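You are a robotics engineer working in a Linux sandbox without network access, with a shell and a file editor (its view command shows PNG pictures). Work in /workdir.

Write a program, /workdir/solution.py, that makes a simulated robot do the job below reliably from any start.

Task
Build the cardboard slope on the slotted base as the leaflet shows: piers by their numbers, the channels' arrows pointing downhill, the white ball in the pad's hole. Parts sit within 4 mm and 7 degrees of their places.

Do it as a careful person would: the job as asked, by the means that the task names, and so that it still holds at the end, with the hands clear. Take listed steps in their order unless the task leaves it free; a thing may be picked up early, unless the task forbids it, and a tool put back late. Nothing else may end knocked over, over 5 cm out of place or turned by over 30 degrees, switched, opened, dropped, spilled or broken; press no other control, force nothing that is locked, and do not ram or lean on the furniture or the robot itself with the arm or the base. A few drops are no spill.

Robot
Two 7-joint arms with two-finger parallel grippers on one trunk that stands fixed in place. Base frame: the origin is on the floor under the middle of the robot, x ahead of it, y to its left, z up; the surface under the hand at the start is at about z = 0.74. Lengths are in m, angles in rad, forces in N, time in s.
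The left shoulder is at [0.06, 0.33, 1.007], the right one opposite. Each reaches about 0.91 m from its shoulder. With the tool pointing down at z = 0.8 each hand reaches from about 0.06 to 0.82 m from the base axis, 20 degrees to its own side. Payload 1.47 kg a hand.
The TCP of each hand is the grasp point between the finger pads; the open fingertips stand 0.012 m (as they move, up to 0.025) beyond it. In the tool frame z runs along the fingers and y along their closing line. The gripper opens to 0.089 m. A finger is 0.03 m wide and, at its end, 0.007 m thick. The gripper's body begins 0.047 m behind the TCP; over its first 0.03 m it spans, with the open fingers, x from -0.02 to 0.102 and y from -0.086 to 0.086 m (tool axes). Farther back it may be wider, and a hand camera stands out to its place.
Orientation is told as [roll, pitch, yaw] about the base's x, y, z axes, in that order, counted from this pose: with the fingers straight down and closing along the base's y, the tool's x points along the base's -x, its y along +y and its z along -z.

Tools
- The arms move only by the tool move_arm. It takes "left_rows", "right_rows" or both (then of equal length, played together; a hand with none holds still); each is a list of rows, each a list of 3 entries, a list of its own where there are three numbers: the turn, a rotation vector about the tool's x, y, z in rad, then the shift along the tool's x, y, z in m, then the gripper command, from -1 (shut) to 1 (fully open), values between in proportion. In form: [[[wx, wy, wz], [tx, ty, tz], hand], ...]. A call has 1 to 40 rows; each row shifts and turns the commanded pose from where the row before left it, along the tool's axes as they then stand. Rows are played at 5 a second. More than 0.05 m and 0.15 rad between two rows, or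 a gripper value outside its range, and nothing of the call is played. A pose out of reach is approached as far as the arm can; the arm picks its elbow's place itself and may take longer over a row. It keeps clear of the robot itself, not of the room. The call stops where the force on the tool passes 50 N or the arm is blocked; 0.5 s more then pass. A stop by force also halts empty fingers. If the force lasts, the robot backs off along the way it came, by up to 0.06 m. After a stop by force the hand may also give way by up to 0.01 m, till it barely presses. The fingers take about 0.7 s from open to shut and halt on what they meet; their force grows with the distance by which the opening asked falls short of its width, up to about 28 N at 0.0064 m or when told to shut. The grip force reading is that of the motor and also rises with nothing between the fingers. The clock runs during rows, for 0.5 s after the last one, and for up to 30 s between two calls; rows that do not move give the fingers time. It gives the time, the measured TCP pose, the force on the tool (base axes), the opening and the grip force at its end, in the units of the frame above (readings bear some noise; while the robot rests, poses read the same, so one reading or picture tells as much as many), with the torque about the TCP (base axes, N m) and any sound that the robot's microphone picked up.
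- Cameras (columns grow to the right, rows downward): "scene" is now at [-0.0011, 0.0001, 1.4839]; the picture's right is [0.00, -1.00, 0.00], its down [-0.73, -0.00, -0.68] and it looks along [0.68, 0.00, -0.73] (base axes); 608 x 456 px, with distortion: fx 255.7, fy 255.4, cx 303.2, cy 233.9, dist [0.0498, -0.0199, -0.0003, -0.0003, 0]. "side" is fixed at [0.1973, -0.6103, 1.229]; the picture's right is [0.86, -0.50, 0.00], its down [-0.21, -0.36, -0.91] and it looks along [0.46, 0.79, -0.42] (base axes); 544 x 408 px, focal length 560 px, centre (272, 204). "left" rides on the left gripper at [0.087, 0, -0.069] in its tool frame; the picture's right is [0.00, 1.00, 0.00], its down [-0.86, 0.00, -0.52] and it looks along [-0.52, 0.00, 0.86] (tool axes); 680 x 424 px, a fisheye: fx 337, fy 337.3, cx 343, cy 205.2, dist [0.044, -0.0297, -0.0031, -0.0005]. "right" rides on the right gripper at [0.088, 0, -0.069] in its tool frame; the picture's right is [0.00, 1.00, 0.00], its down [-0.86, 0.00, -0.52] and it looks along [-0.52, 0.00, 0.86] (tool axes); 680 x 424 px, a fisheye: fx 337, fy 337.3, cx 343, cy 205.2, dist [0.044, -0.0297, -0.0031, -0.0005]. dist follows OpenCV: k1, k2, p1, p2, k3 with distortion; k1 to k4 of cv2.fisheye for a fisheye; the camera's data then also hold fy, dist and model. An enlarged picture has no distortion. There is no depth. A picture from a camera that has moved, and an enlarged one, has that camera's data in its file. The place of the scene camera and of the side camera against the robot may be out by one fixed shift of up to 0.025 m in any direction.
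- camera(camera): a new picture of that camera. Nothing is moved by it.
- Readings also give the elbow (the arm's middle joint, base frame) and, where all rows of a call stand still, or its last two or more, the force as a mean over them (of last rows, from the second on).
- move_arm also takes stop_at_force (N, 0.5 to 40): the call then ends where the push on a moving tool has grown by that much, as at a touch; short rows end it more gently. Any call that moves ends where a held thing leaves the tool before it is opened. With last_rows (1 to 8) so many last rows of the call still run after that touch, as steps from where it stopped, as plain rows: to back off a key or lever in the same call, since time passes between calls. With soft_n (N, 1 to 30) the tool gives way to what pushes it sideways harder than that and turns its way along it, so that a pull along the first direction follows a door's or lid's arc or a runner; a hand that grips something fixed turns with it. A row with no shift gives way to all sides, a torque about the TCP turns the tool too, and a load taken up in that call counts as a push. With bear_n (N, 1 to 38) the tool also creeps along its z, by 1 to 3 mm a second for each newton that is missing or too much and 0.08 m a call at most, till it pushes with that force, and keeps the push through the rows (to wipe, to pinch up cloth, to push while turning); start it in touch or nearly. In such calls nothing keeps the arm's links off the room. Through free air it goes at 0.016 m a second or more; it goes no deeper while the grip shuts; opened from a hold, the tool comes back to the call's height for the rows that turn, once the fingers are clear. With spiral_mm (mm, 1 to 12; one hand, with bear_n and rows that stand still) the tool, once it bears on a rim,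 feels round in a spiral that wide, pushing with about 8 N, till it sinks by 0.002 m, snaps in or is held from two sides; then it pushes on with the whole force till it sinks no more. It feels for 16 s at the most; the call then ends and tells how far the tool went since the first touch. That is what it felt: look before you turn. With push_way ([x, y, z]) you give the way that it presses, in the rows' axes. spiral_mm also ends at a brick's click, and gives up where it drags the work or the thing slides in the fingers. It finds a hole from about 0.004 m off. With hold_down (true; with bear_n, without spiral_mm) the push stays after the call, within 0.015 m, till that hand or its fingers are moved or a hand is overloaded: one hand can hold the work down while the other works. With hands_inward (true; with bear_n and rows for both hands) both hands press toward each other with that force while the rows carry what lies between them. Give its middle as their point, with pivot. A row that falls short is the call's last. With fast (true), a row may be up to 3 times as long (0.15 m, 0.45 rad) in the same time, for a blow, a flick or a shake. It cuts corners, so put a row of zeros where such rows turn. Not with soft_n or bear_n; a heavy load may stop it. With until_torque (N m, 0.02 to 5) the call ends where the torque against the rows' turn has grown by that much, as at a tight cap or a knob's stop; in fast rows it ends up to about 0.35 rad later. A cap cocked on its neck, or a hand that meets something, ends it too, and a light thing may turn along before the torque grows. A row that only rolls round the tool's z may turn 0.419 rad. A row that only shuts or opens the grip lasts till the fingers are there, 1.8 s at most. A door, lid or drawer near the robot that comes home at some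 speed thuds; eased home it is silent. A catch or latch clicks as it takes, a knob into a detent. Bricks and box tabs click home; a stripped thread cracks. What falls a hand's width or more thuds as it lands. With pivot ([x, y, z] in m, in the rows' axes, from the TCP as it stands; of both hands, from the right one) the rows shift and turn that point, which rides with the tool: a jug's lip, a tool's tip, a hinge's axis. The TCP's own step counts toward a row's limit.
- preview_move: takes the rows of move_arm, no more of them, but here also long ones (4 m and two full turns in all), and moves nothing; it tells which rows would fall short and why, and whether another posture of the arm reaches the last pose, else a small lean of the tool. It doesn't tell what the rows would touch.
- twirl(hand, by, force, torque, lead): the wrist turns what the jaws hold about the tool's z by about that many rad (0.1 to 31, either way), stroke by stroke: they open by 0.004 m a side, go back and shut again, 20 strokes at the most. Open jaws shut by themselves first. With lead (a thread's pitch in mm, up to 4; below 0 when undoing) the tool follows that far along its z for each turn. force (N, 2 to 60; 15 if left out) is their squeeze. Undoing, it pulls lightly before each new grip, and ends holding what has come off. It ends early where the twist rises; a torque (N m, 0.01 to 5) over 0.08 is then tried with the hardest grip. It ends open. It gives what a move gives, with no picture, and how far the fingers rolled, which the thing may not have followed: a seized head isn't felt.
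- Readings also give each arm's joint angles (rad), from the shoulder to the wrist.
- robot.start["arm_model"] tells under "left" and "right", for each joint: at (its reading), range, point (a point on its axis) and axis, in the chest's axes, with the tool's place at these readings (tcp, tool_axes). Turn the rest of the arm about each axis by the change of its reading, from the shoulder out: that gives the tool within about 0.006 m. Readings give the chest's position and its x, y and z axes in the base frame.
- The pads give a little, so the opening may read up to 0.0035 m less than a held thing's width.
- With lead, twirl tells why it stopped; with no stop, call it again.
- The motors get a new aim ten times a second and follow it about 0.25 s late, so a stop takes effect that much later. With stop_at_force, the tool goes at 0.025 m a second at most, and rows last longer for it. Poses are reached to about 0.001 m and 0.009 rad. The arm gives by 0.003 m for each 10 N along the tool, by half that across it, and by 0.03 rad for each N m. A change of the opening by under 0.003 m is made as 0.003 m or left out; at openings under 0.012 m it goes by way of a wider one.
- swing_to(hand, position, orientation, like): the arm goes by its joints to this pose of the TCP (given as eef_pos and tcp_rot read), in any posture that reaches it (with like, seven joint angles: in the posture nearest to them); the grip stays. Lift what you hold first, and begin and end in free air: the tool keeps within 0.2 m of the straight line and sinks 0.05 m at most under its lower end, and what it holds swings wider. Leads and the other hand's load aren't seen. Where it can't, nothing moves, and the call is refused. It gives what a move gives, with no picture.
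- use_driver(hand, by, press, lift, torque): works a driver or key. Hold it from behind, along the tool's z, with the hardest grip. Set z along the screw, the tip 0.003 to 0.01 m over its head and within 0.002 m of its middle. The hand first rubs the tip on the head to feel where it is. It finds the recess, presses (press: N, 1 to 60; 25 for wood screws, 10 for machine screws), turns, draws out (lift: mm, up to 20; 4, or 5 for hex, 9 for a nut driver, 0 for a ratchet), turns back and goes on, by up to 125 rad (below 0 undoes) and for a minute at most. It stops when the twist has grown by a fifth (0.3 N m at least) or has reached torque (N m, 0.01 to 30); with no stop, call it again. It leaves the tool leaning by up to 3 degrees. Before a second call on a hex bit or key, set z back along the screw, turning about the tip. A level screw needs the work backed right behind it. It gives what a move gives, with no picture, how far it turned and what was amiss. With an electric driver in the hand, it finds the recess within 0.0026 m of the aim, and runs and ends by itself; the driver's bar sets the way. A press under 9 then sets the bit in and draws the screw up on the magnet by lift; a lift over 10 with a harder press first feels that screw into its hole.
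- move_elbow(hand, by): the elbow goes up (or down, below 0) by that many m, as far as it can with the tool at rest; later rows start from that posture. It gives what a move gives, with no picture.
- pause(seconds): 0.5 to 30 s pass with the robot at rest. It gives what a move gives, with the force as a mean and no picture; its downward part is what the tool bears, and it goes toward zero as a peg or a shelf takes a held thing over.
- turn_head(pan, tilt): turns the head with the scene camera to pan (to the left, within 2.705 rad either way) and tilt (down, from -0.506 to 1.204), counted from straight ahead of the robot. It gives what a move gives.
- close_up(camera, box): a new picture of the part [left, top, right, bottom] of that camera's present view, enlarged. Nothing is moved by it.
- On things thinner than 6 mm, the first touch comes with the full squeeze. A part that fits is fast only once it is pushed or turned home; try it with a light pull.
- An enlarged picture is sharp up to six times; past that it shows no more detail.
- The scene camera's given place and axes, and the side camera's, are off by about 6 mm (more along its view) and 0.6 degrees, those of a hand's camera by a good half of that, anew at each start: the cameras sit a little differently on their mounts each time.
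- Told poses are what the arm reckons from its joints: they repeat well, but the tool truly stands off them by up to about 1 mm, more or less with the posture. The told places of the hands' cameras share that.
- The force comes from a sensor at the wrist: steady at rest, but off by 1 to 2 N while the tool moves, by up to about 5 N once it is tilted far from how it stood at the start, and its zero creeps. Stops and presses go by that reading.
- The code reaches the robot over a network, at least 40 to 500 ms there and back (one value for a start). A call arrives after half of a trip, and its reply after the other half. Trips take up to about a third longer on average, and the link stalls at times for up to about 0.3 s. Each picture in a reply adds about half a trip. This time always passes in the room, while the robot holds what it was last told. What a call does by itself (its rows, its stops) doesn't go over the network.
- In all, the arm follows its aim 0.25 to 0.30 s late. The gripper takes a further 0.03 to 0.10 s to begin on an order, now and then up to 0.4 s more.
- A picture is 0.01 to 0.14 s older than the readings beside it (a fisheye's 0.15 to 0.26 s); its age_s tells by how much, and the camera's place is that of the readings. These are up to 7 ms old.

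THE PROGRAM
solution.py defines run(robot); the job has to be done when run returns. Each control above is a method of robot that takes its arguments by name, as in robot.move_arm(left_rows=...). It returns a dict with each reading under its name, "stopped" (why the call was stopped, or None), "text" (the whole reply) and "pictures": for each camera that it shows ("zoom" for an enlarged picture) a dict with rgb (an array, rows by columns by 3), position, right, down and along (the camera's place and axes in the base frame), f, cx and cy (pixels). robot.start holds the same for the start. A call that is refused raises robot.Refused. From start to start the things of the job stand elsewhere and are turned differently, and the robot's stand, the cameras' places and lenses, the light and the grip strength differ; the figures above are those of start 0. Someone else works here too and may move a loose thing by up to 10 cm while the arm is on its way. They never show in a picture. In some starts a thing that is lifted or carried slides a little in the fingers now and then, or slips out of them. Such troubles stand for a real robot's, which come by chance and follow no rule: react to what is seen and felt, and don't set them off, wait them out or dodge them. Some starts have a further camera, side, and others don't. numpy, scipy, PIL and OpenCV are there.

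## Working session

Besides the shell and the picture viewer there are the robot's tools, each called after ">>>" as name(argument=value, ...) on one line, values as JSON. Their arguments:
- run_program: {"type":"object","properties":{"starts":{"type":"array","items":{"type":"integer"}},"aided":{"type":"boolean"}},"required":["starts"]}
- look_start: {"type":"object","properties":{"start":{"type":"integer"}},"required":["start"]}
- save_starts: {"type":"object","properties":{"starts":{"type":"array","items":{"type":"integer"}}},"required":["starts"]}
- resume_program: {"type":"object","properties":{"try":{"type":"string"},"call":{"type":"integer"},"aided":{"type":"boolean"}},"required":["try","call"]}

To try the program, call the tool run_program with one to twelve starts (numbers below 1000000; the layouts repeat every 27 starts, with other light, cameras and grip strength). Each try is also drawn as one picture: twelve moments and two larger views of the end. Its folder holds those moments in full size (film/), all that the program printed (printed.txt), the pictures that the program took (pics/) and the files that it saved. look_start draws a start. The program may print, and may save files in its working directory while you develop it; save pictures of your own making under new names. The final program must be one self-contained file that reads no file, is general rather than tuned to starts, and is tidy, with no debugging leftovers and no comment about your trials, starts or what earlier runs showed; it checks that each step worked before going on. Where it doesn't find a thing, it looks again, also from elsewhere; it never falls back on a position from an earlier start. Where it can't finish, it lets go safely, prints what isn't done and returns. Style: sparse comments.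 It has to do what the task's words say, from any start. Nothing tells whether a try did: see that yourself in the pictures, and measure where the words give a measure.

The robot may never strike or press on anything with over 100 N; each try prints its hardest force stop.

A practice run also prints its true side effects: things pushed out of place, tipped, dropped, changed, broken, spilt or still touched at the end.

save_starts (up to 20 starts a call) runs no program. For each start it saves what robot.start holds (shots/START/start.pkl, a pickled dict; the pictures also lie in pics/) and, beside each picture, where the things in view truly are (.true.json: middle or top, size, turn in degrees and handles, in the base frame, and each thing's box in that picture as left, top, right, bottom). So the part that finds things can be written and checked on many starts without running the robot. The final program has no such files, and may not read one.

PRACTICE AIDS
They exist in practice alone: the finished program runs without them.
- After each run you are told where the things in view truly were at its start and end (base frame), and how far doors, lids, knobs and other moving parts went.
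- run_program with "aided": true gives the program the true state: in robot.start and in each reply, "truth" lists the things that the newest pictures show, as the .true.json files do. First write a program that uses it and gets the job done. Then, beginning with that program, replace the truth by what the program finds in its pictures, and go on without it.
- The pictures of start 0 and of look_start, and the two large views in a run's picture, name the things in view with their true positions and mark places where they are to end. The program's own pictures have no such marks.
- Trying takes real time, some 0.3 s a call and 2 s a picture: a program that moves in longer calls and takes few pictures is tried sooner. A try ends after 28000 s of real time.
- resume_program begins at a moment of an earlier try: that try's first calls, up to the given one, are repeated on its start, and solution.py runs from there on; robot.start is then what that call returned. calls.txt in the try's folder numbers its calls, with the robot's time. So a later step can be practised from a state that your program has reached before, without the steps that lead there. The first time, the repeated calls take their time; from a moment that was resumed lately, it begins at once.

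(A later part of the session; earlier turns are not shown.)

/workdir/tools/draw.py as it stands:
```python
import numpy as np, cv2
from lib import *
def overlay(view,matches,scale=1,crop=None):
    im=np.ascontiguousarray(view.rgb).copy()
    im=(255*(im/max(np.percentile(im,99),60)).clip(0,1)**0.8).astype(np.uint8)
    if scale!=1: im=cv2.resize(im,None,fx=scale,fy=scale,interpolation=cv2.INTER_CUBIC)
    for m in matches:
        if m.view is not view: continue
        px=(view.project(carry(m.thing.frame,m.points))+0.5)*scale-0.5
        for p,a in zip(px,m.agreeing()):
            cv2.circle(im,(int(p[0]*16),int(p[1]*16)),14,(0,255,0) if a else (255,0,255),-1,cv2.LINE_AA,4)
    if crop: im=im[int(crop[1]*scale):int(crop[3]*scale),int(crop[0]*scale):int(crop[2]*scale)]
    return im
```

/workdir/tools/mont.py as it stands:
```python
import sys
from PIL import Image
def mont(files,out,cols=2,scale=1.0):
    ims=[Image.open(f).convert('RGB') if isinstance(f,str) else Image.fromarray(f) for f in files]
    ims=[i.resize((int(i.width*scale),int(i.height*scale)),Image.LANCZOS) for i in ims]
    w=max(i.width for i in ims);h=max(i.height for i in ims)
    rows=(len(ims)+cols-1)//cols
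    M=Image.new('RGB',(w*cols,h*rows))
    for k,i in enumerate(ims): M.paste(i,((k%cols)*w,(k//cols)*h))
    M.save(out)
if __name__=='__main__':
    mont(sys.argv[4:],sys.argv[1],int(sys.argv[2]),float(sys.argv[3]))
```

>>> run_program(starts=[111,112,113,114,115,116,117,118,119,120,121,122], aided=true)

```text
start 111: the program ran to its end; ended at 464 s after 258 calls; force stops 0; side effects: none; picture: runs/047_start111/film.png
truly, at the start (base frame, m): card pier middle [0.68, 0.157, 0.798], turned -96.0 degrees; card pier middle [0.693, 0.276, 0.79], turned -96.0 degrees; card pier middle [0.676, 0.117, 0.776], turned -96.0 degrees; card pier middle [0.689, 0.236, 0.769], turned -96.0 degrees; card backstop middle [0.684, 0.197, 0.776], turned -96.0 degrees; card channel middle [0.634, -0.033, 0.749], turned 90.0 degrees; card channel middle [0.714, -0.054, 0.749], turned -90.0 degrees; target pad middle [0.637, -0.242, 0.748], turned -99.0 degrees; white ball middle [0.785, -0.21, 0.749], turned -22.0 degrees; pier holder middle [0.684, 0.197, 0.749], turned -96.0 degrees
truly, at the end (base frame, m): card pier middle [0.559, 0.2, 0.798], turned -90.0 degrees; card pier middle [0.559, 0.09, 0.79], turned -90.0 degrees; card pier middle [0.559, 0.04, 0.776], turned -90.0 degrees; card pier middle [0.559, -0.07, 0.769], turned -90.0 degrees; card backstop middle [0.559, -0.155, 0.776], turned -90.0 degrees; card channel middle [0.559, 0.143, 0.836], turned -90.0 degrees; card channel middle [0.559, -0.016, 0.793], turned -90.0 degrees; target pad middle [0.559, -0.117, 0.766], turned -90.0 degrees; white ball middle [0.559, -0.117, 0.781], turned -102.0 degrees; metal spacer middle [0.576, -0.398, 0.76], turned -90.0 degrees; metal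 spacer middle [0.624, -0.398, 0.76], turned -90.0 degrees; orange ball middle [0.532, -0.422, 0.755], turned 90.0 degrees; metal spacer middle [0.576, -0.446, 0.76], turned -90.0 degrees; metal spacer middle [0.624, -0.446, 0.76], turned -90.0 degrees; orange ball middle [0.532, -0.47, 0.755], turned 90.0 degrees; metal spacer middle [0.576, -0.494, 0.76], turned -90.0 degrees
The slope is built.

start 112: the program ran to its end; ended at 495 s after 245 calls; force stops 0; side effects: none; picture: runs/047_start112/film.png
truly, at the start (base frame, m): card pier middle [0.717, 0.077, 0.798], turned -88.0 degrees; card pier middle [0.713, 0.197, 0.79], turned -88.0 degrees; card pier middle [0.718, 0.037, 0.776], turned -88.0 degrees; card pier middle [0.714, 0.157, 0.769], turned -88.0 degrees; card backstop middle [0.715, 0.117, 0.776], turned -88.0 degrees; card channel middle [0.659, -0.107, 0.749], turned -84.0 degrees; card channel middle [0.729, -0.141, 0.749], turned -91.0 degrees; target pad middle [0.616, -0.371, 0.748], turned 49.0 degrees; white ball middle [0.832, -0.322, 0.749], turned -143.0 degrees; pier holder middle [0.715, 0.117, 0.749], turned -88.0 degrees; metal spacer middle [0.576, -0.448, 0.76], turned -90.0 degrees; orange ball middle [0.532, -0.472, 0.755], turned 90.0 degrees; metal spacer middle [0.624, -0.448, 0.76], turned -90.0 degrees
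truly, at the end (base frame, m): card pier middle [0.559, 0.15, 0.798], turned -90.0 degrees; card pier middle [0.559, 0.04, 0.79], turned -90.0 degrees; card pier middle [0.559, -0.01, 0.776], turned -90.0 degrees; card pier middle [0.559, -0.12, 0.769], turned -90.0 degrees; card backstop middle [0.559, -0.205, 0.776], turned -90.0 degrees; card channel middle [0.558, 0.094, 0.836], turned -90.0 degrees; card channel middle [0.558, -0.065, 0.793], turned -90.0 degrees; target pad middle [0.559, -0.167, 0.766], turned 90.0 degrees; white ball middle [0.559, -0.167, 0.781], turned 131.0 degrees; metal spacer middle [0.576, -0.448, 0.76], turned -90.0 degrees; metal spacer middle [0.624, -0.448, 0.76], turned -90.0 degrees; orange ball middle [0.532, -0.472, 0.755], turned 90.0 degrees; metal spacer middle [0.576, -0.496, 0.76], turned -90.0 degrees; metal spacer middle [0.624, -0.496, 0.76], turned -90.0 degrees; orange ball middle [0.532, -0.52, 0.755], turned 90.0 degrees; metal spacer middle [0.576, -0.544, 0.76], turned -90.0 degrees
The slope is built.

start 113: the program ran to its end; ended at 464 s after 243 calls; force stops 0; side effects: none; picture: runs/047_start113/film.png
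truly, at the start (base frame, m): card pier middle [0.67, 0.253, 0.798], turned -99.0 degrees; card pier middle [0.689, 0.372, 0.79], turned -99.0 degrees; card pier middle [0.664, 0.214, 0.776], turned -99.0 degrees; card pier middle [0.683, 0.332, 0.769], turned -99.0 degrees; card backstop middle [0.677, 0.293, 0.776], turned -99.0 degrees; card channel middle [0.647, -0.129, 0.749], turned -108.0 degrees; card channel middle [0.724, -0.068, 0.749], turned 94.0 degrees; target pad middle [0.534, -0.26, 0.748], turned -160.0 degrees; white ball middle [0.81, -0.191, 0.749], turned -112.0 degrees; pier holder middle [0.677, 0.293, 0.749], turned -99.0 degrees; metal spacer middle [0.576, -0.348, 0.76], turned -90.0 degrees; orange ball middle [0.532, -0.372, 0.755], turned 90.0 degrees; metal spacer middle [0.624, -0.348, 0.76], turned -90.0 degrees; metal spacer middle [0.576, -0.396, 0.76], turned -90.0 degrees; orange ball middle [0.532, -0.42, 0.755], turned 90.0 degrees; ball rest middle [0.724, -0.215, 0.745], turned -90.0 degrees
truly, at the end (base frame, m): card pier middle [0.559, 0.25, 0.798], turned -90.0 degrees; card pier middle [0.559, 0.14, 0.79], turned -90.0 degrees; card pier middle [0.559, 0.09, 0.776], turned -90.0 degrees; card pier middle [0.559, -0.02, 0.769], turned -90.0 degrees; card backstop middle [0.56, -0.105, 0.776], turned -90.0 degrees; card channel middle [0.559, 0.194, 0.836], turned -90.0 degrees; card channel middle [0.559, 0.034, 0.793], turned -90.0 degrees; target pad middle [0.559, -0.068, 0.766], turned -180.0 degrees; white ball middle [0.559, -0.068, 0.781], turned 151.0 degrees; metal spacer middle [0.576, -0.348, 0.76], turned -90.0 degrees; metal spacer middle [0.624, -0.348, 0.76], turned -90.0 degrees; orange ball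 middle [0.532, -0.372, 0.755], turned 90.0 degrees; metal spacer middle [0.576, -0.396, 0.76], turned -90.0 degrees; metal spacer middle [0.624, -0.396, 0.76], turned -90.0 degrees; orange ball middle [0.532, -0.42, 0.755], turned 90.0 degrees; metal spacer middle [0.576, -0.444, 0.76], turned -90.0 degrees
The slope is built.

start 114: the program ran to its end; ended at 445 s after 248 calls; force stops 0; side effects: none; picture: runs/047_start114/film.png
truly, at the start (base frame, m): card pier middle [0.709, 0.207, 0.798], turned -79.0 degrees; card pier middle [0.687, 0.325, 0.79], turned -79.0 degrees; card pier middle [0.717, 0.167, 0.776], turned -79.0 degrees; card pier middle [0.695, 0.285, 0.769], turned -79.0 degrees; card backstop middle [0.702, 0.246, 0.776], turned -79.0 degrees; card channel middle [0.671, -0.06, 0.749], turned 93.0 degrees; card channel middle [0.728, -0.142, 0.749], turned -92.0 degrees; target pad middle [0.639, -0.254, 0.748], turned 70.0 degrees; white ball middle [0.576, -0.243, 0.749], turned -68.0 degrees; metal spacer middle [0.576, -0.398, 0.76], turned -90.0 degrees; orange ball middle [0.532, -0.422, 0.755], turned 90.0 degrees; metal spacer middle [0.624, -0.398, 0.76], turned -90.0 degrees; metal spacer middle [0.576, -0.446, 0.76], turned -90.0 degrees; orange ball middle [0.532, -0.47, 0.755], turned 90.0 degrees; ball rest middle [0.724, -0.265, 0.745], turned -90.0 degrees; metal spacer middle [0.624, -0.446, 0.76], turned -90.0 degrees
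truly, at the end (base frame, m): card pier middle [0.559, 0.2, 0.798], turned -90.0 degrees; card pier middle [0.559, 0.09, 0.79], turned -90.0 degrees; card pier middle [0.559, 0.04, 0.776], turned -90.0 degrees; card pier middle [0.559, -0.07, 0.769], turned -90.0 degrees; card backstop middle [0.559, -0.155, 0.776], turned -90.0 degrees; card channel middle [0.558, 0.144, 0.836], turned -90.0 degrees; card channel middle [0.559, -0.015, 0.793], turned -90.0 degrees; target pad middle [0.559, -0.118, 0.766], turned 89.0 degrees; white ball middle [0.559, -0.118, 0.781], turned -58.0 degrees; metal spacer middle [0.576, -0.398, 0.76], turned -90.0 degrees; metal spacer middle [0.624, -0.398, 0.76], turned -90.0 degrees; orange ball middle [0.532, -0.422, 0.755], turned 90.0 degrees; metal spacer middle [0.576, -0.446, 0.76], turned -90.0 degrees; metal spacer middle [0.624, -0.446, 0.76], turned -90.0 degrees; orange ball middle [0.532, -0.47, 0.755], turned 90.0 degrees; metal spacer middle [0.576, -0.494, 0.76], turned -90.0 degrees
The slope is built.

start 115: the program ran to its end; ended at 498 s after 273 calls; force stops 0; side effects: none; picture: runs/047_start115/film.png
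truly, at the start (base frame, m): card pier middle [0.696, 0.078, 0.798], turned -77.0 degrees; card pier middle [0.669, 0.195, 0.79], turned -77.0 degrees; card pier middle [0.705, 0.039, 0.776], turned -77.0 degrees; card pier middle [0.678, 0.156, 0.769], turned -77.0 degrees; card backstop middle [0.687, 0.117, 0.776], turned -77.0 degrees; card channel middle [0.658, -0.122, 0.749], turned -95.0 degrees; card channel middle [0.719, -0.14, 0.749], turned -85.0 degrees; target pad middle [0.567, -0.233, 0.748], turned -158.0 degrees; white ball middle [0.644, -0.287, 0.749], turned -15.0 degrees; pier holder middle [0.687, 0.117, 0.749], turned -77.0 degrees; metal spacer middle [0.576, -0.398, 0.76], turned -90.0 degrees; orange ball middle [0.532, -0.422, 0.755], turned 90.0 degrees; metal spacer middle [0.624, -0.398, 0.76], turned -90.0 degrees; metal spacer middle [0.576, -0.446, 0.76], turned -90.0 degrees; orange ball middle [0.532, -0.47, 0.755], turned 90.0 degrees; metal spacer middle [0.624, -0.446, 0.76], turned -90.0 degrees
truly, at the end (base frame, m): card pier middle [0.558, 0.2, 0.798], turned -90.0 degrees; card pier middle [0.559, 0.09, 0.79], turned -90.0 degrees; card pier middle [0.559, 0.04, 0.776], turned -90.0 degrees; card pier middle [0.559, -0.07, 0.769], turned -90.0 degrees; card backstop middle [0.559, -0.155, 0.776], turned -90.0 degrees; card channel middle [0.558, 0.144, 0.836], turned -90.0 degrees; card channel middle [0.559, -0.016, 0.793], turned -90.0 degrees; target pad middle [0.559, -0.117, 0.766], turned -180.0 degrees; white ball middle [0.559, -0.117, 0.781], turned 6.0 degrees; metal spacer middle [0.576, -0.398, 0.76], turned -90.0 degrees; metal spacer middle [0.624, -0.398, 0.76], turned -90.0 degrees; orange ball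 middle [0.532, -0.422, 0.755], turned 90.0 degrees; metal spacer middle [0.576, -0.446, 0.76], turned -90.0 degrees; metal spacer middle [0.624, -0.446, 0.76], turned -90.0 degrees; orange ball middle [0.532, -0.47, 0.755], turned 90.0 degrees; metal spacer middle [0.576, -0.494, 0.76], turned -90.0 degrees
The slope is built.

start 116: the program ran to its end; ended at 411 s after 248 calls; force stops 0; side effects: none; picture: runs/047_start116/film.png
truly, at the start (base frame, m): card pier middle [0.723, 0.274, 0.798], turned -73.0 degrees; card pier middle [0.688, 0.388, 0.79], turned -73.0 degrees; card pier middle [0.735, 0.235, 0.776], turned -73.0 degrees; card pier middle [0.699, 0.35, 0.769], turned -73.0 degrees; card backstop middle [0.711, 0.312, 0.776], turned -73.0 degrees; card channel middle [0.67, -0.129, 0.749], turned -91.0 degrees; card channel middle [0.743, -0.041, 0.749], turned -104.0 degrees; target pad middle [0.571, -0.231, 0.748], turned 155.0 degrees; white ball middle [0.716, -0.285, 0.749], turned -173.0 degrees; pier holder middle [0.711, 0.312, 0.749], turned -73.0 degrees; metal spacer middle [0.626, -0.348, 0.76], turned -90.0 degrees; orange ball middle [0.582, -0.372, 0.755], turned 90.0 degrees; metal spacer middle [0.674, -0.348, 0.76], turned -90.0 degrees; metal spacer middle [0.626, -0.396, 0.76], turned -90.0 degrees; orange ball middle [0.582, -0.42, 0.755], turned 90.0 degrees; ball rest middle [0.774, -0.215, 0.745], turned -90.0 degrees
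truly, at the end (base frame, m): card pier middle [0.609, 0.249, 0.798], turned -90.0 degrees; card pier middle [0.609, 0.14, 0.79], turned -90.0 degrees; card pier middle [0.609, 0.09, 0.776], turned -90.0 degrees; card pier middle [0.609, -0.02, 0.769], turned -90.0 degrees; card backstop middle [0.609, -0.105, 0.776], turned -90.0 degrees; card channel middle [0.609, 0.033, 0.793], turned -90.0 degrees; card channel middle [0.609, 0.193, 0.836], turned -90.0 degrees; target pad middle [0.61, -0.069, 0.766], turned 180.0 degrees; white ball middle [0.61, -0.069, 0.781], turned -153.0 degrees; metal spacer middle [0.626, -0.348, 0.76], turned -90.0 degrees; orange ball middle [0.582, -0.372, 0.755], turned 90.0 degrees; metal spacer middle [0.626, -0.396, 0.76], turned -90.0 degrees; metal spacer middle [0.674, -0.348, 0.76], turned -90.0 degrees; orange ball middle [0.582, -0.42, 0.755], turned 90.0 degrees; metal spacer middle [0.674, -0.396, 0.76], turned -90.0 degrees; metal spacer middle [0.626, -0.444, 0.76], turned -90.0 degrees
The slope is built.

start 117: the program ran to its end; ended at 438 s after 246 calls; force stops 0; side effects: none; picture: runs/047_start117/film.png
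truly, at the start (base frame, m): card pier middle [0.675, 0.197, 0.798], turned -110.0 degrees; card pier middle [0.716, 0.31, 0.79], turned -110.0 degrees; card pier middle [0.662, 0.159, 0.776], turned -110.0 degrees; card pier middle [0.702, 0.272, 0.769], turned -110.0 degrees; card backstop middle [0.689, 0.234, 0.776], turned -110.0 degrees; card channel middle [0.646, -0.029, 0.749], turned -93.0 degrees; card channel middle [0.721, -0.019, 0.749], turned -83.0 degrees; target pad middle [0.601, -0.172, 0.748], turned 135.0 degrees; white ball middle [0.763, -0.225, 0.749], turned -73.0 degrees; metal spacer middle [0.576, -0.298, 0.76], turned -90.0 degrees; orange ball middle [0.532, -0.322, 0.755], turned 90.0 degrees; metal spacer middle [0.624, -0.298, 0.76], turned -90.0 degrees; metal spacer middle [0.576, -0.346, 0.76], turned -90.0 degrees; orange ball middle [0.532, -0.37, 0.755], turned 90.0 degrees; metal spacer middle [0.624, -0.346, 0.76], turned -90.0 degrees; ball rest middle [0.724, -0.165, 0.745], turned -90.0 degrees
truly, at the end (base frame, m): card pier middle [0.559, 0.3, 0.798], turned -90.0 degrees; card pier middle [0.559, 0.19, 0.79], turned -90.0 degrees; card pier middle [0.559, 0.14, 0.776], turned -90.0 degrees; card pier middle [0.559, 0.03, 0.769], turned -90.0 degrees; card backstop middle [0.559, -0.055, 0.776], turned -90.0 degrees; card channel middle [0.559, 0.084, 0.793], turned -91.0 degrees; card channel middle [0.558, 0.244, 0.836], turned -90.0 degrees; target pad middle [0.559, -0.017, 0.766], turned 180.0 degrees; white ball middle [0.559, -0.017, 0.781], turned -116.0 degrees; metal spacer middle [0.576, -0.298, 0.76], turned -90.0 degrees; metal spacer middle [0.624, -0.298, 0.76], turned -90.0 degrees; orange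 ball middle [0.532, -0.322, 0.755], turned 90.0 degrees; metal spacer middle [0.576, -0.346, 0.76], turned -90.0 degrees; metal spacer middle [0.624, -0.346, 0.76], turned -90.0 degrees; orange ball middle [0.532, -0.37, 0.755], turned 90.0 degrees; metal spacer middle [0.576, -0.394, 0.76], turned -90.0 degrees
The slope is built.

start 118: the program ran to its end; ended at 389 s after 250 calls; force stops 0; side effects: none; picture: runs/047_start118/film.png
truly, at the start (base frame, m): card pier middle [0.693, 0.177, 0.798], turned -92.0 degrees; card pier middle [0.697, 0.297, 0.79], turned -92.0 degrees; card pier middle [0.692, 0.137, 0.776], turned -92.0 degrees; card pier middle [0.696, 0.257, 0.769], turned -92.0 degrees; card backstop middle [0.695, 0.217, 0.776], turned -92.0 degrees; card channel middle [0.637, -0.108, 0.749], turned -112.0 degrees; card channel middle [0.722, -0.132, 0.749], turned -91.0 degrees; target pad middle [0.538, -0.295, 0.748], turned -7.0 degrees; white ball middle [0.772, -0.207, 0.749], turned 25.0 degrees; pier holder middle [0.695, 0.217, 0.749], turned -92.0 degrees; metal spacer middle [0.576, -0.398, 0.76], turned -90.0 degrees; orange ball middle [0.532, -0.422, 0.755], turned 90.0 degrees; metal spacer middle [0.624, -0.398, 0.76], turned -90.0 degrees; metal spacer middle [0.576, -0.446, 0.76], turned -90.0 degrees; orange ball middle [0.532, -0.47, 0.755], turned 90.0 degrees; ball rest middle [0.724, -0.265, 0.745], turned -90.0 degrees
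truly, at the end (base frame, m): card pier middle [0.559, 0.2, 0.798], turned -90.0 degrees; card pier middle [0.559, 0.09, 0.79], turned -90.0 degrees; card pier middle [0.559, 0.04, 0.776], turned -90.0 degrees; card pier middle [0.559, -0.07, 0.769], turned -90.0 degrees; card backstop middle [0.559, -0.155, 0.776], turned -90.0 degrees; card channel middle [0.558, 0.145, 0.836], turned -90.0 degrees; card channel middle [0.559, -0.016, 0.793], turned -90.0 degrees; target pad middle [0.56, -0.117, 0.766], turned 0.0 degrees; white ball middle [0.56, -0.117, 0.781], turned -23.0 degrees; metal spacer middle [0.576, -0.398, 0.76], turned -90.0 degrees; metal spacer middle [0.624, -0.398, 0.76], turned -90.0 degrees; orange ball middle [0.532, -0.422, 0.755], turned 90.0 degrees; metal spacer middle [0.576, -0.446, 0.76], turned -90.0 degrees; metal spacer middle [0.624, -0.446, 0.76], turned -90.0 degrees; orange ball middle [0.532, -0.47, 0.755], turned 90.0 degrees; metal spacer middle [0.576, -0.494, 0.76], turned -90.0 degrees
The slope is built.

start 119: the program ran to its end; ended at 458 s after 262 calls; force stops 0; side effects: none; picture: runs/047_start119/film.png
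truly, at the start (base frame, m): card pier middle [0.652, 0.165, 0.798], turned -104.0 degrees; card pier middle [0.681, 0.282, 0.79], turned -104.0 degrees; card pier middle [0.642, 0.126, 0.776], turned -104.0 degrees; card pier middle [0.671, 0.243, 0.769], turned -104.0 degrees; card backstop middle [0.661, 0.204, 0.776], turned -104.0 degrees; card channel middle [0.656, -0.015, 0.749], turned 70.0 degrees; card channel middle [0.729, -0.12, 0.749], turned -91.0 degrees; target pad middle [0.563, -0.287, 0.748], turned 50.0 degrees; white ball middle [0.812, -0.187, 0.749], turned 146.0 degrees; pier holder middle [0.661, 0.204, 0.749], turned -104.0 degrees; metal spacer middle [0.576, -0.398, 0.76], turned -90.0 degrees; orange ball middle [0.532, -0.422, 0.755], turned 90.0 degrees; metal spacer middle [0.624, -0.398, 0.76], turned -90.0 degrees; metal spacer middle [0.576, -0.446, 0.76], turned -90.0 degrees; orange ball middle [0.532, -0.47, 0.755], turned 90.0 degrees
truly, at the end (base frame, m): card pier middle [0.559, 0.2, 0.798], turned -90.0 degrees; card pier middle [0.559, 0.09, 0.79], turned -90.0 degrees; card pier middle [0.559, 0.04, 0.776], turned -90.0 degrees; card pier middle [0.559, -0.07, 0.769], turned -90.0 degrees; card backstop middle [0.559, -0.155, 0.776], turned -90.0 degrees; card channel middle [0.559, 0.145, 0.836], turned -90.0 degrees; card channel middle [0.559, -0.016, 0.793], turned -90.0 degrees; target pad middle [0.559, -0.118, 0.766], turned 90.0 degrees; white ball middle [0.559, -0.118, 0.781], turned 33.0 degrees; metal spacer middle [0.576, -0.398, 0.76], turned -90.0 degrees; metal spacer middle [0.624, -0.398, 0.76], turned -90.0 degrees; orange ball middle [0.532, -0.422, 0.755], turned 90.0 degrees; metal spacer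 middle [0.576, -0.446, 0.76], turned -90.0 degrees; metal spacer middle [0.624, -0.446, 0.76], turned -90.0 degrees; orange ball middle [0.532, -0.47, 0.755], turned 90.0 degrees; metal spacer middle [0.576, -0.494, 0.76], turned -90.0 degrees
Trying again: the pad isn't where it was
The slope is built.

start 120: the program ran to its end; ended at 432 s after 257 calls; force stops 0; side effects: none; picture: runs/047_start120/film.png
truly, at the start (base frame, m): card pier middle [0.654, 0.136, 0.798], turned -108.0 degrees; card pier middle [0.691, 0.25, 0.79], turned -108.0 degrees; card pier middle [0.641, 0.098, 0.776], turned -108.0 degrees; card pier middle [0.679, 0.212, 0.769], turned -108.0 degrees; card backstop middle [0.666, 0.174, 0.776], turned -108.0 degrees; card channel middle [0.674, -0.073, 0.749], turned 92.0 degrees; card channel middle [0.729, -0.12, 0.749], turned -91.0 degrees; target pad middle [0.626, -0.307, 0.748], turned 4.0 degrees; white ball middle [0.831, -0.296, 0.749], turned 63.0 degrees; pier holder middle [0.666, 0.174, 0.749], turned -108.0 degrees; metal spacer middle [0.576, -0.398, 0.76], turned -90.0 degrees; orange ball middle [0.532, -0.422, 0.755], turned 90.0 degrees; metal spacer middle [0.624, -0.398, 0.76], turned -90.0 degrees; metal spacer middle [0.576, -0.446, 0.76], turned -90.0 degrees; ball rest middle [0.723, -0.296, 0.745], turned -97.0 degrees; orange ball middle [0.532, -0.47, 0.755], turned 90.0 degrees
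truly, at the end (base frame, m): card pier middle [0.559, 0.2, 0.798], turned -90.0 degrees; card pier middle [0.559, 0.09, 0.79], turned -90.0 degrees; card pier middle [0.559, 0.04, 0.776], turned -90.0 degrees; card pier middle [0.559, -0.07, 0.769], turned -90.0 degrees; card backstop middle [0.559, -0.155, 0.776], turned -90.0 degrees; card channel middle [0.559, 0.144, 0.836], turned -90.0 degrees; card channel middle [0.559, -0.015, 0.793], turned -90.0 degrees; target pad middle [0.559, -0.118, 0.766], turned 0.0 degrees; white ball middle [0.559, -0.118, 0.781], turned -6.0 degrees; metal spacer middle [0.576, -0.398, 0.76], turned -90.0 degrees; metal spacer middle [0.624, -0.398, 0.76], turned -90.0 degrees; orange ball middle [0.532, -0.422, 0.755], turned 90.0 degrees; metal spacer middle [0.576, -0.446, 0.76], turned -90.0 degrees; metal spacer middle [0.624, -0.446, 0.76], turned -90.0 degrees; orange ball middle [0.532, -0.47, 0.755], turned 90.0 degrees; metal spacer middle [0.576, -0.494, 0.76], turned -90.0 degrees
The slope is built.

start 121: the program ran to its end; ended at 476 s after 274 calls; force stops 0; side effects: none; picture: runs/047_start121/film.png
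truly, at the start (base frame, m): card pier middle [0.654, 0.211, 0.798], turned -81.0 degrees; card pier middle [0.636, 0.33, 0.79], turned -81.0 degrees; card pier middle [0.66, 0.172, 0.776], turned -81.0 degrees; card pier middle [0.642, 0.29, 0.769], turned -81.0 degrees; card backstop middle [0.648, 0.251, 0.776], turned -81.0 degrees; card channel middle [0.641, -0.085, 0.749], turned -105.0 degrees; card channel middle [0.726, -0.114, 0.749], turned -95.0 degrees; target pad middle [0.567, -0.282, 0.748], turned 74.0 degrees; white ball middle [0.664, -0.295, 0.749], turned -18.0 degrees; pier holder middle [0.648, 0.251, 0.749], turned -81.0 degrees
truly, at the end (base frame, m): card pier middle [0.559, 0.2, 0.798], turned -90.0 degrees; card pier middle [0.559, 0.09, 0.79], turned -90.0 degrees; card pier middle [0.559, 0.04, 0.776], turned -90.0 degrees; card pier middle [0.559, -0.07, 0.769], turned -90.0 degrees; card backstop middle [0.559, -0.155, 0.776], turned -89.0 degrees; card channel middle [0.56, 0.144, 0.836], turned -90.0 degrees; card channel middle [0.559, -0.015, 0.793], turned -90.0 degrees; target pad middle [0.559, -0.117, 0.766], turned 90.0 degrees; white ball middle [0.559, -0.117, 0.781], turned 2.0 degrees; metal spacer middle [0.576, -0.398, 0.76], turned -90.0 degrees; metal spacer middle [0.624, -0.398, 0.76], turned -90.0 degrees; orange ball middle [0.532, -0.422, 0.755], turned 90.0 degrees; metal spacer middle [0.576, -0.446, 0.76], turned -90.0 degrees; metal spacer middle [0.624, -0.446, 0.76], turned -90.0 degrees; orange ball middle [0.532, -0.47, 0.755], turned 90.0 degrees; metal spacer middle [0.576, -0.494, 0.76], turned -90.0 degrees
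Trying again: the pier 1 slipped from the fingers
The slope is built.

start 122: the program ran to its end; ended at 546 s after 302 calls; force stops 0; side effects: none; picture: runs/047_start122/film.png
truly, at the start (base frame, m): card pier middle [0.655, 0.157, 0.798], turned -86.0 degrees; card pier middle [0.647, 0.277, 0.79], turned -86.0 degrees; card pier middle [0.658, 0.118, 0.776], turned -86.0 degrees; card pier middle [0.65, 0.237, 0.769], turned -86.0 degrees; card backstop middle [0.653, 0.197, 0.776], turned -86.0 degrees; card channel middle [0.653, -0.085, 0.749], turned 113.0 degrees; card channel middle [0.751, -0.157, 0.749], turned -92.0 degrees; target pad middle [0.492, -0.192, 0.748], turned -13.0 degrees; white ball middle [0.654, -0.349, 0.749], turned -35.0 degrees; pier holder middle [0.653, 0.197, 0.749], turned -86.0 degrees; metal spacer middle [0.576, -0.448, 0.76], turned -90.0 degrees; orange ball middle [0.532, -0.472, 0.755], turned 90.0 degrees; ball rest middle [0.724, -0.315, 0.745], turned -90.0 degrees; metal spacer middle [0.624, -0.448, 0.76], turned -90.0 degrees; metal spacer middle [0.576, -0.496, 0.76], turned -90.0 degrees; orange ball middle [0.532, -0.52, 0.755], turned 90.0 degrees
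truly, at the end (base frame, m): card pier middle [0.559, 0.15, 0.798], turned -90.0 degrees; card pier middle [0.559, 0.04, 0.79], turned -90.0 degrees; card pier middle [0.559, -0.01, 0.776], turned -91.0 degrees; card pier middle [0.559, -0.12, 0.769], turned 90.0 degrees; card backstop middle [0.559, -0.205, 0.776], turned -90.0 degrees; card channel middle [0.558, 0.094, 0.836], turned -90.0 degrees; card channel middle [0.559, -0.066, 0.793], turned -91.0 degrees; target pad middle [0.559, -0.168, 0.766], turned -90.0 degrees; white ball middle [0.559, -0.168, 0.781], turned -14.0 degrees; metal spacer middle [0.576, -0.448, 0.76], turned -90.0 degrees; metal spacer middle [0.624, -0.448, 0.76], turned -90.0 degrees; orange ball middle [0.532, -0.472, 0.755], turned 90.0 degrees; metal spacer middle [0.576, -0.496, 0.76], turned -90.0 degrees; metal spacer middle [0.624, -0.496, 0.76], turned -90.0 degrees; orange ball middle [0.532, -0.52, 0.755], turned 90.0 degrees; metal spacer middle [0.576, -0.544, 0.76], turned -90.0 degrees
Trying again: the pier 4 slipped from the fingers
solution.py:1948: UserWarning: Gimbal lock detected. Setting third angle to zero since it is not possible to uniquely determine all angles.
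  self.transfer(plan, failed)
The slope is built.
```

```bash
cd /workdir; python tools/brief.py 047 | sed 's/\[#[0-9]* NOTE tilt[^]]*\]//g; s/  */ /g' | cut -c1-500; python tools/chan.py 047; cat tools/rv.py; grep -n "review" -B4 runs/047_start122/log.txt | grep view | head -20
```

```text
047_start111: P1:L P2:L P3:L P4:L pad:R~ B:L~ lo:R up:R ball:R #254 463s
047_start112: P1:L P2:L P3:L P4:L pad:R~ B:L~ lo:R up:R ball:R #241 493s
047_start113: P1:L P2:L P3:L~ [#89 poor pier 3 0.69] P4:L pad:R~ B:L lo:R up:R ball:R #239 462s
047_start114: P1:L P2:L P3:L~ P4:L~ [#118 poor pier 4 0.64] pad:R~ B:L lo:R up:R ball:R #244 444s
047_start115: {f018 0.93 e1 t0 z749} {f021 0.93 e1 t0 z749} P1:L~ P2:L P3:L~ P4:L pad:R~ B:L~ lo:R up:R ball:R #269 497s
047_start116: P1:L~ P2:L [#73 poor pier 2 0.68] P3:L [#94 poor pier 3 0.67] P4:L [#116 poor pier 4 0.66]~ [#121 poor pier 4 0.63] pad:R B:L lo:R up:R ball:R #244 410s
047_start117: P1:L P2:L P3:L~ [#93 poor pier 3 0.65] P4:L pad:R B:L lo:R up:L ball:R #242 436s
047_start118: P1:L~ P2:L P3:L P4:L pad:R B:L lo:R up:R ball:R #246 388s
047_start119: P1:L P2:L P3:L P4:L pad:R [#123 gone] pad:R~ B:L lo:R up:R ball:R #258 457s
047_start120: P1:L~ P2:L P3:L P4:L pad:R~ B:L lo:R up:R ball:R #253 431s
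047_start121: P1:L [#40 slip] {f019 0.95 e0 t19 z802} P1:L P2:L P3:L~ P4:L pad:R B:L lo:R up:R ball:R #270 474s
047_start122: P1:L~ P2:L P3:L P4:L [#114 slip] {f045 0.83 e2 t90 z761} {f048 0.95 e2 t90 z761} P4:L57>t P4:R23 pad:R~ B:L~ [#217 poor backstop 0.69] lo:R up:R ball:R #298 544s
047_start116 up r 0 [0.9 0.9 1.4 1.6 0.8]
lower 12 ready,down,after,review,z [ 1.05  0.67 -0.31  0.73  0.94] [0.33 0.64 0.56 0.65 0.47]
upper 12 ready,down,after,review,z [0.92 0.22 0.09 0.16 0.75] [0.34 0.57 0.53 0.62 0.38]
[[ 1.    0.66 -0.18 -0.02  0.44]
 [ 0.66  1.   -0.02  0.16  0.43]
 [-0.18 -0.02  1.    0.39 -0.13]
 [-0.02  0.16  0.39  1.   -0.19]
 [ 0.44  0.43 -0.13 -0.19  1.  ]]
import sys,pickle,glob; sys.path.insert(0,'/workdir/tools')
from lib import *
from draw import overlay
from mont import mont
def loadv(run,n,lens=None):
    hand,p,frame,gains,screens=pickle.load(open((glob.glob('/workdir/runs/'+run) or glob.glob('/workdir/runs/'+run+'*'))[0]+'/v%03d.pkl'%n,'rb'))
    p['rgb']=cv2.imdecode(p['rgb'],1)
    if lens is None: lens=Lens(); lens.frame=frame; lens.gains=gains
    v=View(p,lens,screens); v.hand=hand
    return v
def tonepic(v,k,lo,hi): return np.dstack([((v.tones[k]-lo)/(hi-lo)*255).clip(0,255).astype(np.uint8)]*3)
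if __name__=='__main__':
    mont([loadv(sys.argv[1],int(n)).rgb for n in sys.argv[4:]],'/workdir/view/a.png',int(sys.argv[2]),float(sys.argv[3]))
334-    #227 view 77 left
335-    #228 view 78 left
336-    #229 view 79 right
337-    #230 view 80 right
338:  review pad 1.00 [-0.6 -0.6  0.1] [ 0.7  0.1 -0.4] top 0.9 vs truth [-1.7 -1.2 -0.6]
339:  review pier 1 0.96 [1.4 0.4 0.3] [ 0.1 -1.2  1.3] top 0.5 vs truth [ 0.5 -2.  -0.5]
340:  review pier 2 0.95 [ 1.1 -0.4  1. ] [-0.  -0.3  2.2] top 1.3 vs truth [-1.  -1.7  0.2]
341:  review pier 3 0.91 [-0.6  0.3 -0.3] [-0.2  1.1 -0.4] top 0.4 vs truth [-0.7  0.  -0.5]
342:  review pier 4 0.93 [ 0.2 -0.3 -0.1] [ 0.3 -0.4 -0.4] top 0.4 vs truth [-2.1 -0.8 -1.3]
343:  review backstop 0.96 [ 0.7 -0.1 -0.2] [-0.  -0.6  1.1] top 0.4 vs truth [-2.4 -1.6 -1. ]
376-    #253 view 86 left
377-    #254 view 87 left
378-    #255 view 88 right
379-    #256 view 89 right
380:  review pad 0.99 [-0.6 -0.8  0. ] [ 0.1  0.2 -0.4] top 1.0 vs truth [-0.2 -1.2  0.8]
381:  review lower channel 0.96 [ 1.5 -0.3  0.2] [ 1.2 -0.2 -0.7] top 1.5 vs truth [-0.6 -1.2  0.7]
382:  review pier 1 0.96 [0.3 0.4 0. ] [ 0.1 -1.5 -1.1] top 1.2 vs truth [ 0.6 -0.7  0.8]
383:  review pier 2 0.97 [ 0.6 -0.3  0.7] [-0.  -0.9  0.5] top 0.7 vs truth [-0.4 -1.   1.5]
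384:  review pier 3 0.91 [-0.4  0.  -0.3] [-0.2  1.4 -0.6] top 0.5 vs truth [0.1 0.5 1. ]
385:  review pier 4 0.95 [ 0.7  0.  -0.2] [ 0.3 -0.1 -0.4] top 0.8 vs truth [-0.7 -0.9  0.1]
```

```bash
cd /workdir/tools; python rv.py 047_start122 2 1.1 77 78 79 80
```

```text
(no output)
```

View /workdir/view/a.png

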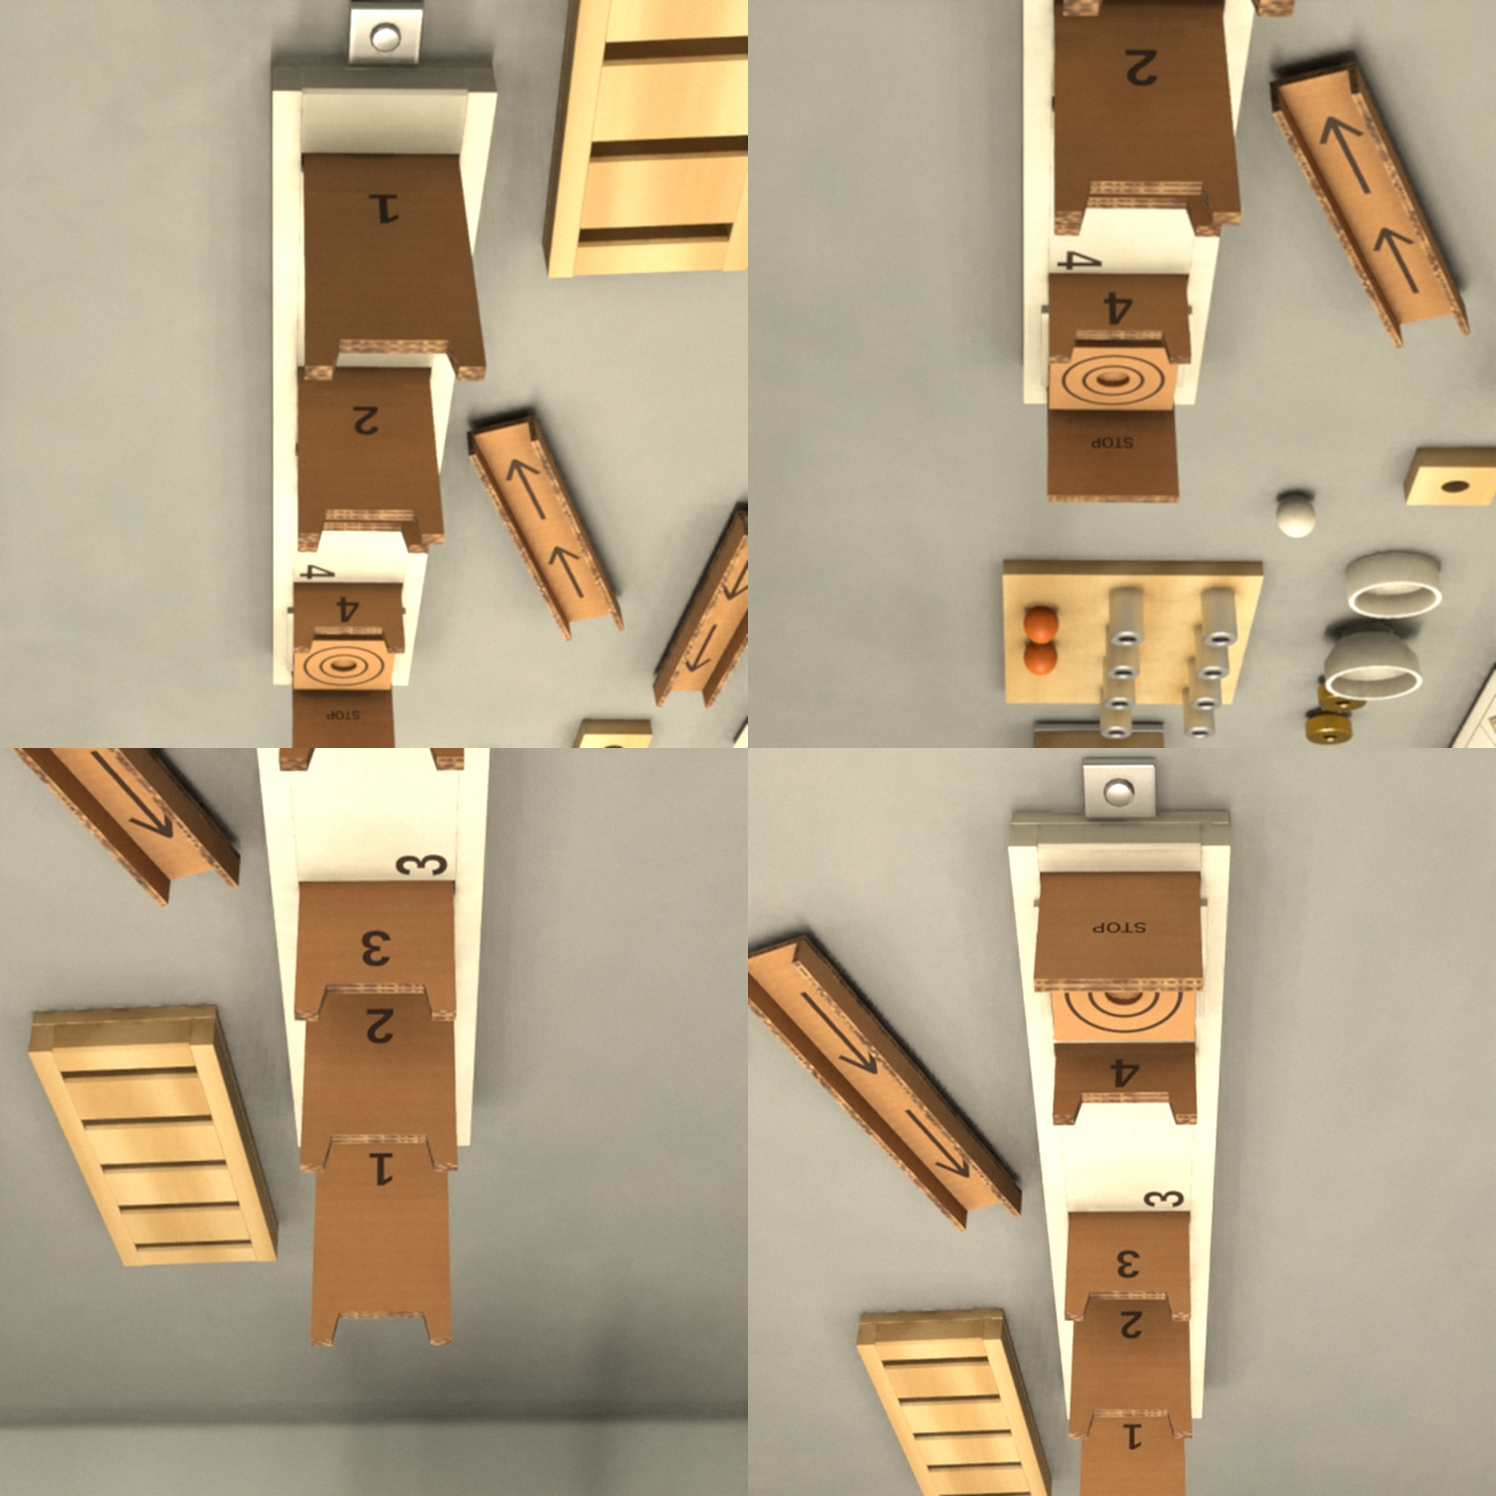

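```bash
cd /workdir; grep -v "^    #" runs/047_start115/log.txt | head -40 | cut -c1-200; grep -n "FIND" runs/04[0-7]_*/log.txt 2>/dev/null | grep -v ":[0-9][0-9][0-9]:" | cut -c1-120 | head -30
```

```text
seek base 0.99 [557.9  33.1 739.2] [ -0.2   0.5 -90.2]
calibrated right 0.99 [558.9  29.9 740. ] [  0.    0.  -90.1] lens [-1.6  2.2  3. ] [0.1 0.  0.2]
seek leaflet 1 0.93 [ 796.6 -546.4  740.1] [ -0.   -0.1 -90.2]
seek leaflet 2 0.9 [784.1 -31.8 740. ] [ -0.   -0.  -92.5]
seek pad 0.92 [ 566.2 -233.3  740.1] [ 0.   0.  21.8]
  confirm pad 0.93 [ 0.1  0.1 -0.8] [0.1 0.1 0.2] vs truth [-0.7 -0.1 -0.7]
seek lower channel 0.61 [ 658.9 -122.5  739.9] [  0.    0.  -95.4]
  confirm lower channel 0.71 [-0.5 -0.6  0.2] [0.1 0.1 0.2] vs truth [0.3 0.  0.6]
seek upper channel 0.6 [ 720.  -141.2  739.7] [ -0.   -0.  -85.8]
  confirm upper channel 0.68 [-0.7 -0.7  0.1] [0.  0.1 0.4] vs truth [ 0.2 -0.6  0.3]
seek ball 1.0 [ 642.8 -288.3  749.5] [0. 0. 0.]
  confirm ball 0.96 [0.9 0.7 0. ] [0. 0. 0.] vs truth [-0.3 -0.6  0.5]
calibrated left 1.0 [558.4  29.8 740. ] [  0.    0.  -90.4] lens [-0.6 -1.2 -0.6] [-0.3 -0.2 -0.2]
seek holder 0.83 [688.6 116.6 739.7] [ -0.2  -0.1 -77.5]
order [21600. 19807. 16789. 16052.]
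holder 0.99 [686.6 116.9 740. ] [  0.    0.  -77.8] vs truth [-0.4 -0.1  0. ] ['1 0.94', '2 0.97', '3 0.98', '4 1.00', 'p 0.95']
FIND upper channel [660. -50. 750.]
seek upper channel 0.4 [ 715.1 -143.1  739.9] [ -0.1   0.  -85.2]
  confirm upper channel 0.4 [-1.3  2.4  0.2] [ 0.  -0.3  1.2] vs truth [-1.7 -1.6  0.5]
  fallen upper channel 0.93 [ 719.6 -141.4  740.4] [  2.7  -0.2 -85.5] vs truth [ 0.1 -1.4  0.9] {'centre': [0.719, -0.14, 0.749], 'yaw': -85.0, 'tilt': 0, 'foot_top_z': [0.74, 0.759]}
NOTE unwind right [ 0.9   0.81 -0.97  1.16  0.65  1.47  1.61]
  fallen upper channel 0.93 [ 719.4 -140.8  740.3] [  2.1  -0.2 -85.4] vs truth [ 0.  -0.8  0.8] {'centre': [0.719, -0.14, 0.749], 'yaw': -85.0, 'tilt': 0, 'foot_top_z': [0.74, 0.759]}
== pier 1 left cost 1.4 grip [ 0.  -1.7 88.7] [-180.  -10.   90.] open 20 to base [559.2 199.9 746. ] [  0.    0.  -90.1]
  holder fit 0.81 vs truth [-0.1  0.6  0. ]
  confirm pier 1 0.67 [ 0.2 -1.3  0. ] [0.  0.1 0.5] vs truth [-0.5  0.6  0. ]
  holder fit 0.77 vs truth [-0.1  0.5  0. ]
  confirm pier 1 0.7 [-0.  -0.1  0. ] [0.  0.1 0.1] vs truth [-0.6  0.5  0. ]
  at grip [-0.1  0.6 -0.4] [-0.4  0.  -0.1]
  inspect pier 1 base 0.97 [ 1.  -0.4  0.9] [0.  0.  0.2] part 0.98 [ 0.2 -0.6 -2.3] [-0.3  0.1  0.2] dev [-1.3  0.8 24.8] [-0.2  0.2  0.5] vs truth [-0.5  0.   0.6]
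  inspect pier 1 base 0.96 [ 1.  -0.9 -0. ] [0.  0.  0.2] part 0.98 [ 0.5 -0.2 -1.4] [ 0. -0.  1.] dev [ 0.6  1.1 15.4] [0.1 0.1 1.4] vs truth [-0.8 -0.9 -0.6]
  ready [-0.4 -0.1 14.7] [ 0.1 -0.4 -0.3]
  down [-0.9 -0.4  8.3] [ 0.1 -0.3  0. ]
      TEXT the left tool went since the first touch: [-0.0002, -0.0013, -0.0087]
  SPIRAL [-0.1 -0.4 -0.5] [-0.3  0.5  1.9]
  inspect pier 1 base 0.90 [-0.2 -0.9  0.4] [0.  0.  0.1] part 0.88 [-0.1  0.1  1. ] [-0.1 -0.3 -0.5] dev [ 0.9 -0.4  0.1] [-0.3  0.2  1.4] vs truth [-1.  -0.9  0.5]
  inspect pier 1 base 0.90 [ 1.  -0.9  0.3] [0.  0.  0.2] part 0.93 [-1.  -0.6 -0.7] [-0.1  0.1  0.4] dev [-1.  -0.5 -0.7] [-0.1  0.1  0.4] vs truth [-0.4 -0.2 -0.4]
== pier 2 left cost 0.0 grip [ 0.   0.  72.8] [-180.    0.   90.] open 20 to base [557.7  88.8 746.3] [  0.    0.  -90.2]
  holder fit 0.92 vs truth [ 0.3 -0.9  0. ]
  confirm pier 2 0.69 [ 1.2 -0.3  0. ] [ 0.  -0.1  0.6] vs truth [ 0.7 -0.6  0. ]
  holder fit 0.97 vs truth [-0.4 -0.8  0. ]
runs/041_start59/log.txt:2:FIND backstop [665. 223. 762.]
runs/041_start59/log.txt:30:FIND backstop [664. 222. 761.]
runs/043_start74/log.txt:50:FIND lower channel [660. -50. 750.]
runs/045_start100/log.txt:64:FIND pier 1 [577. 280. 920.]
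runs/045_start100/log.txt:68:FIND pier 1 [577. 280. 920.]
runs/045_start103/log.txt:64:FIND pier 1 [701. 201. 798.]
runs/047_start115/log.txt:47:FIND upper channel [660. -50. 750.]
runs/047_start121/log.txt:64:FIND pier 1 [582. 202. 920.]
```

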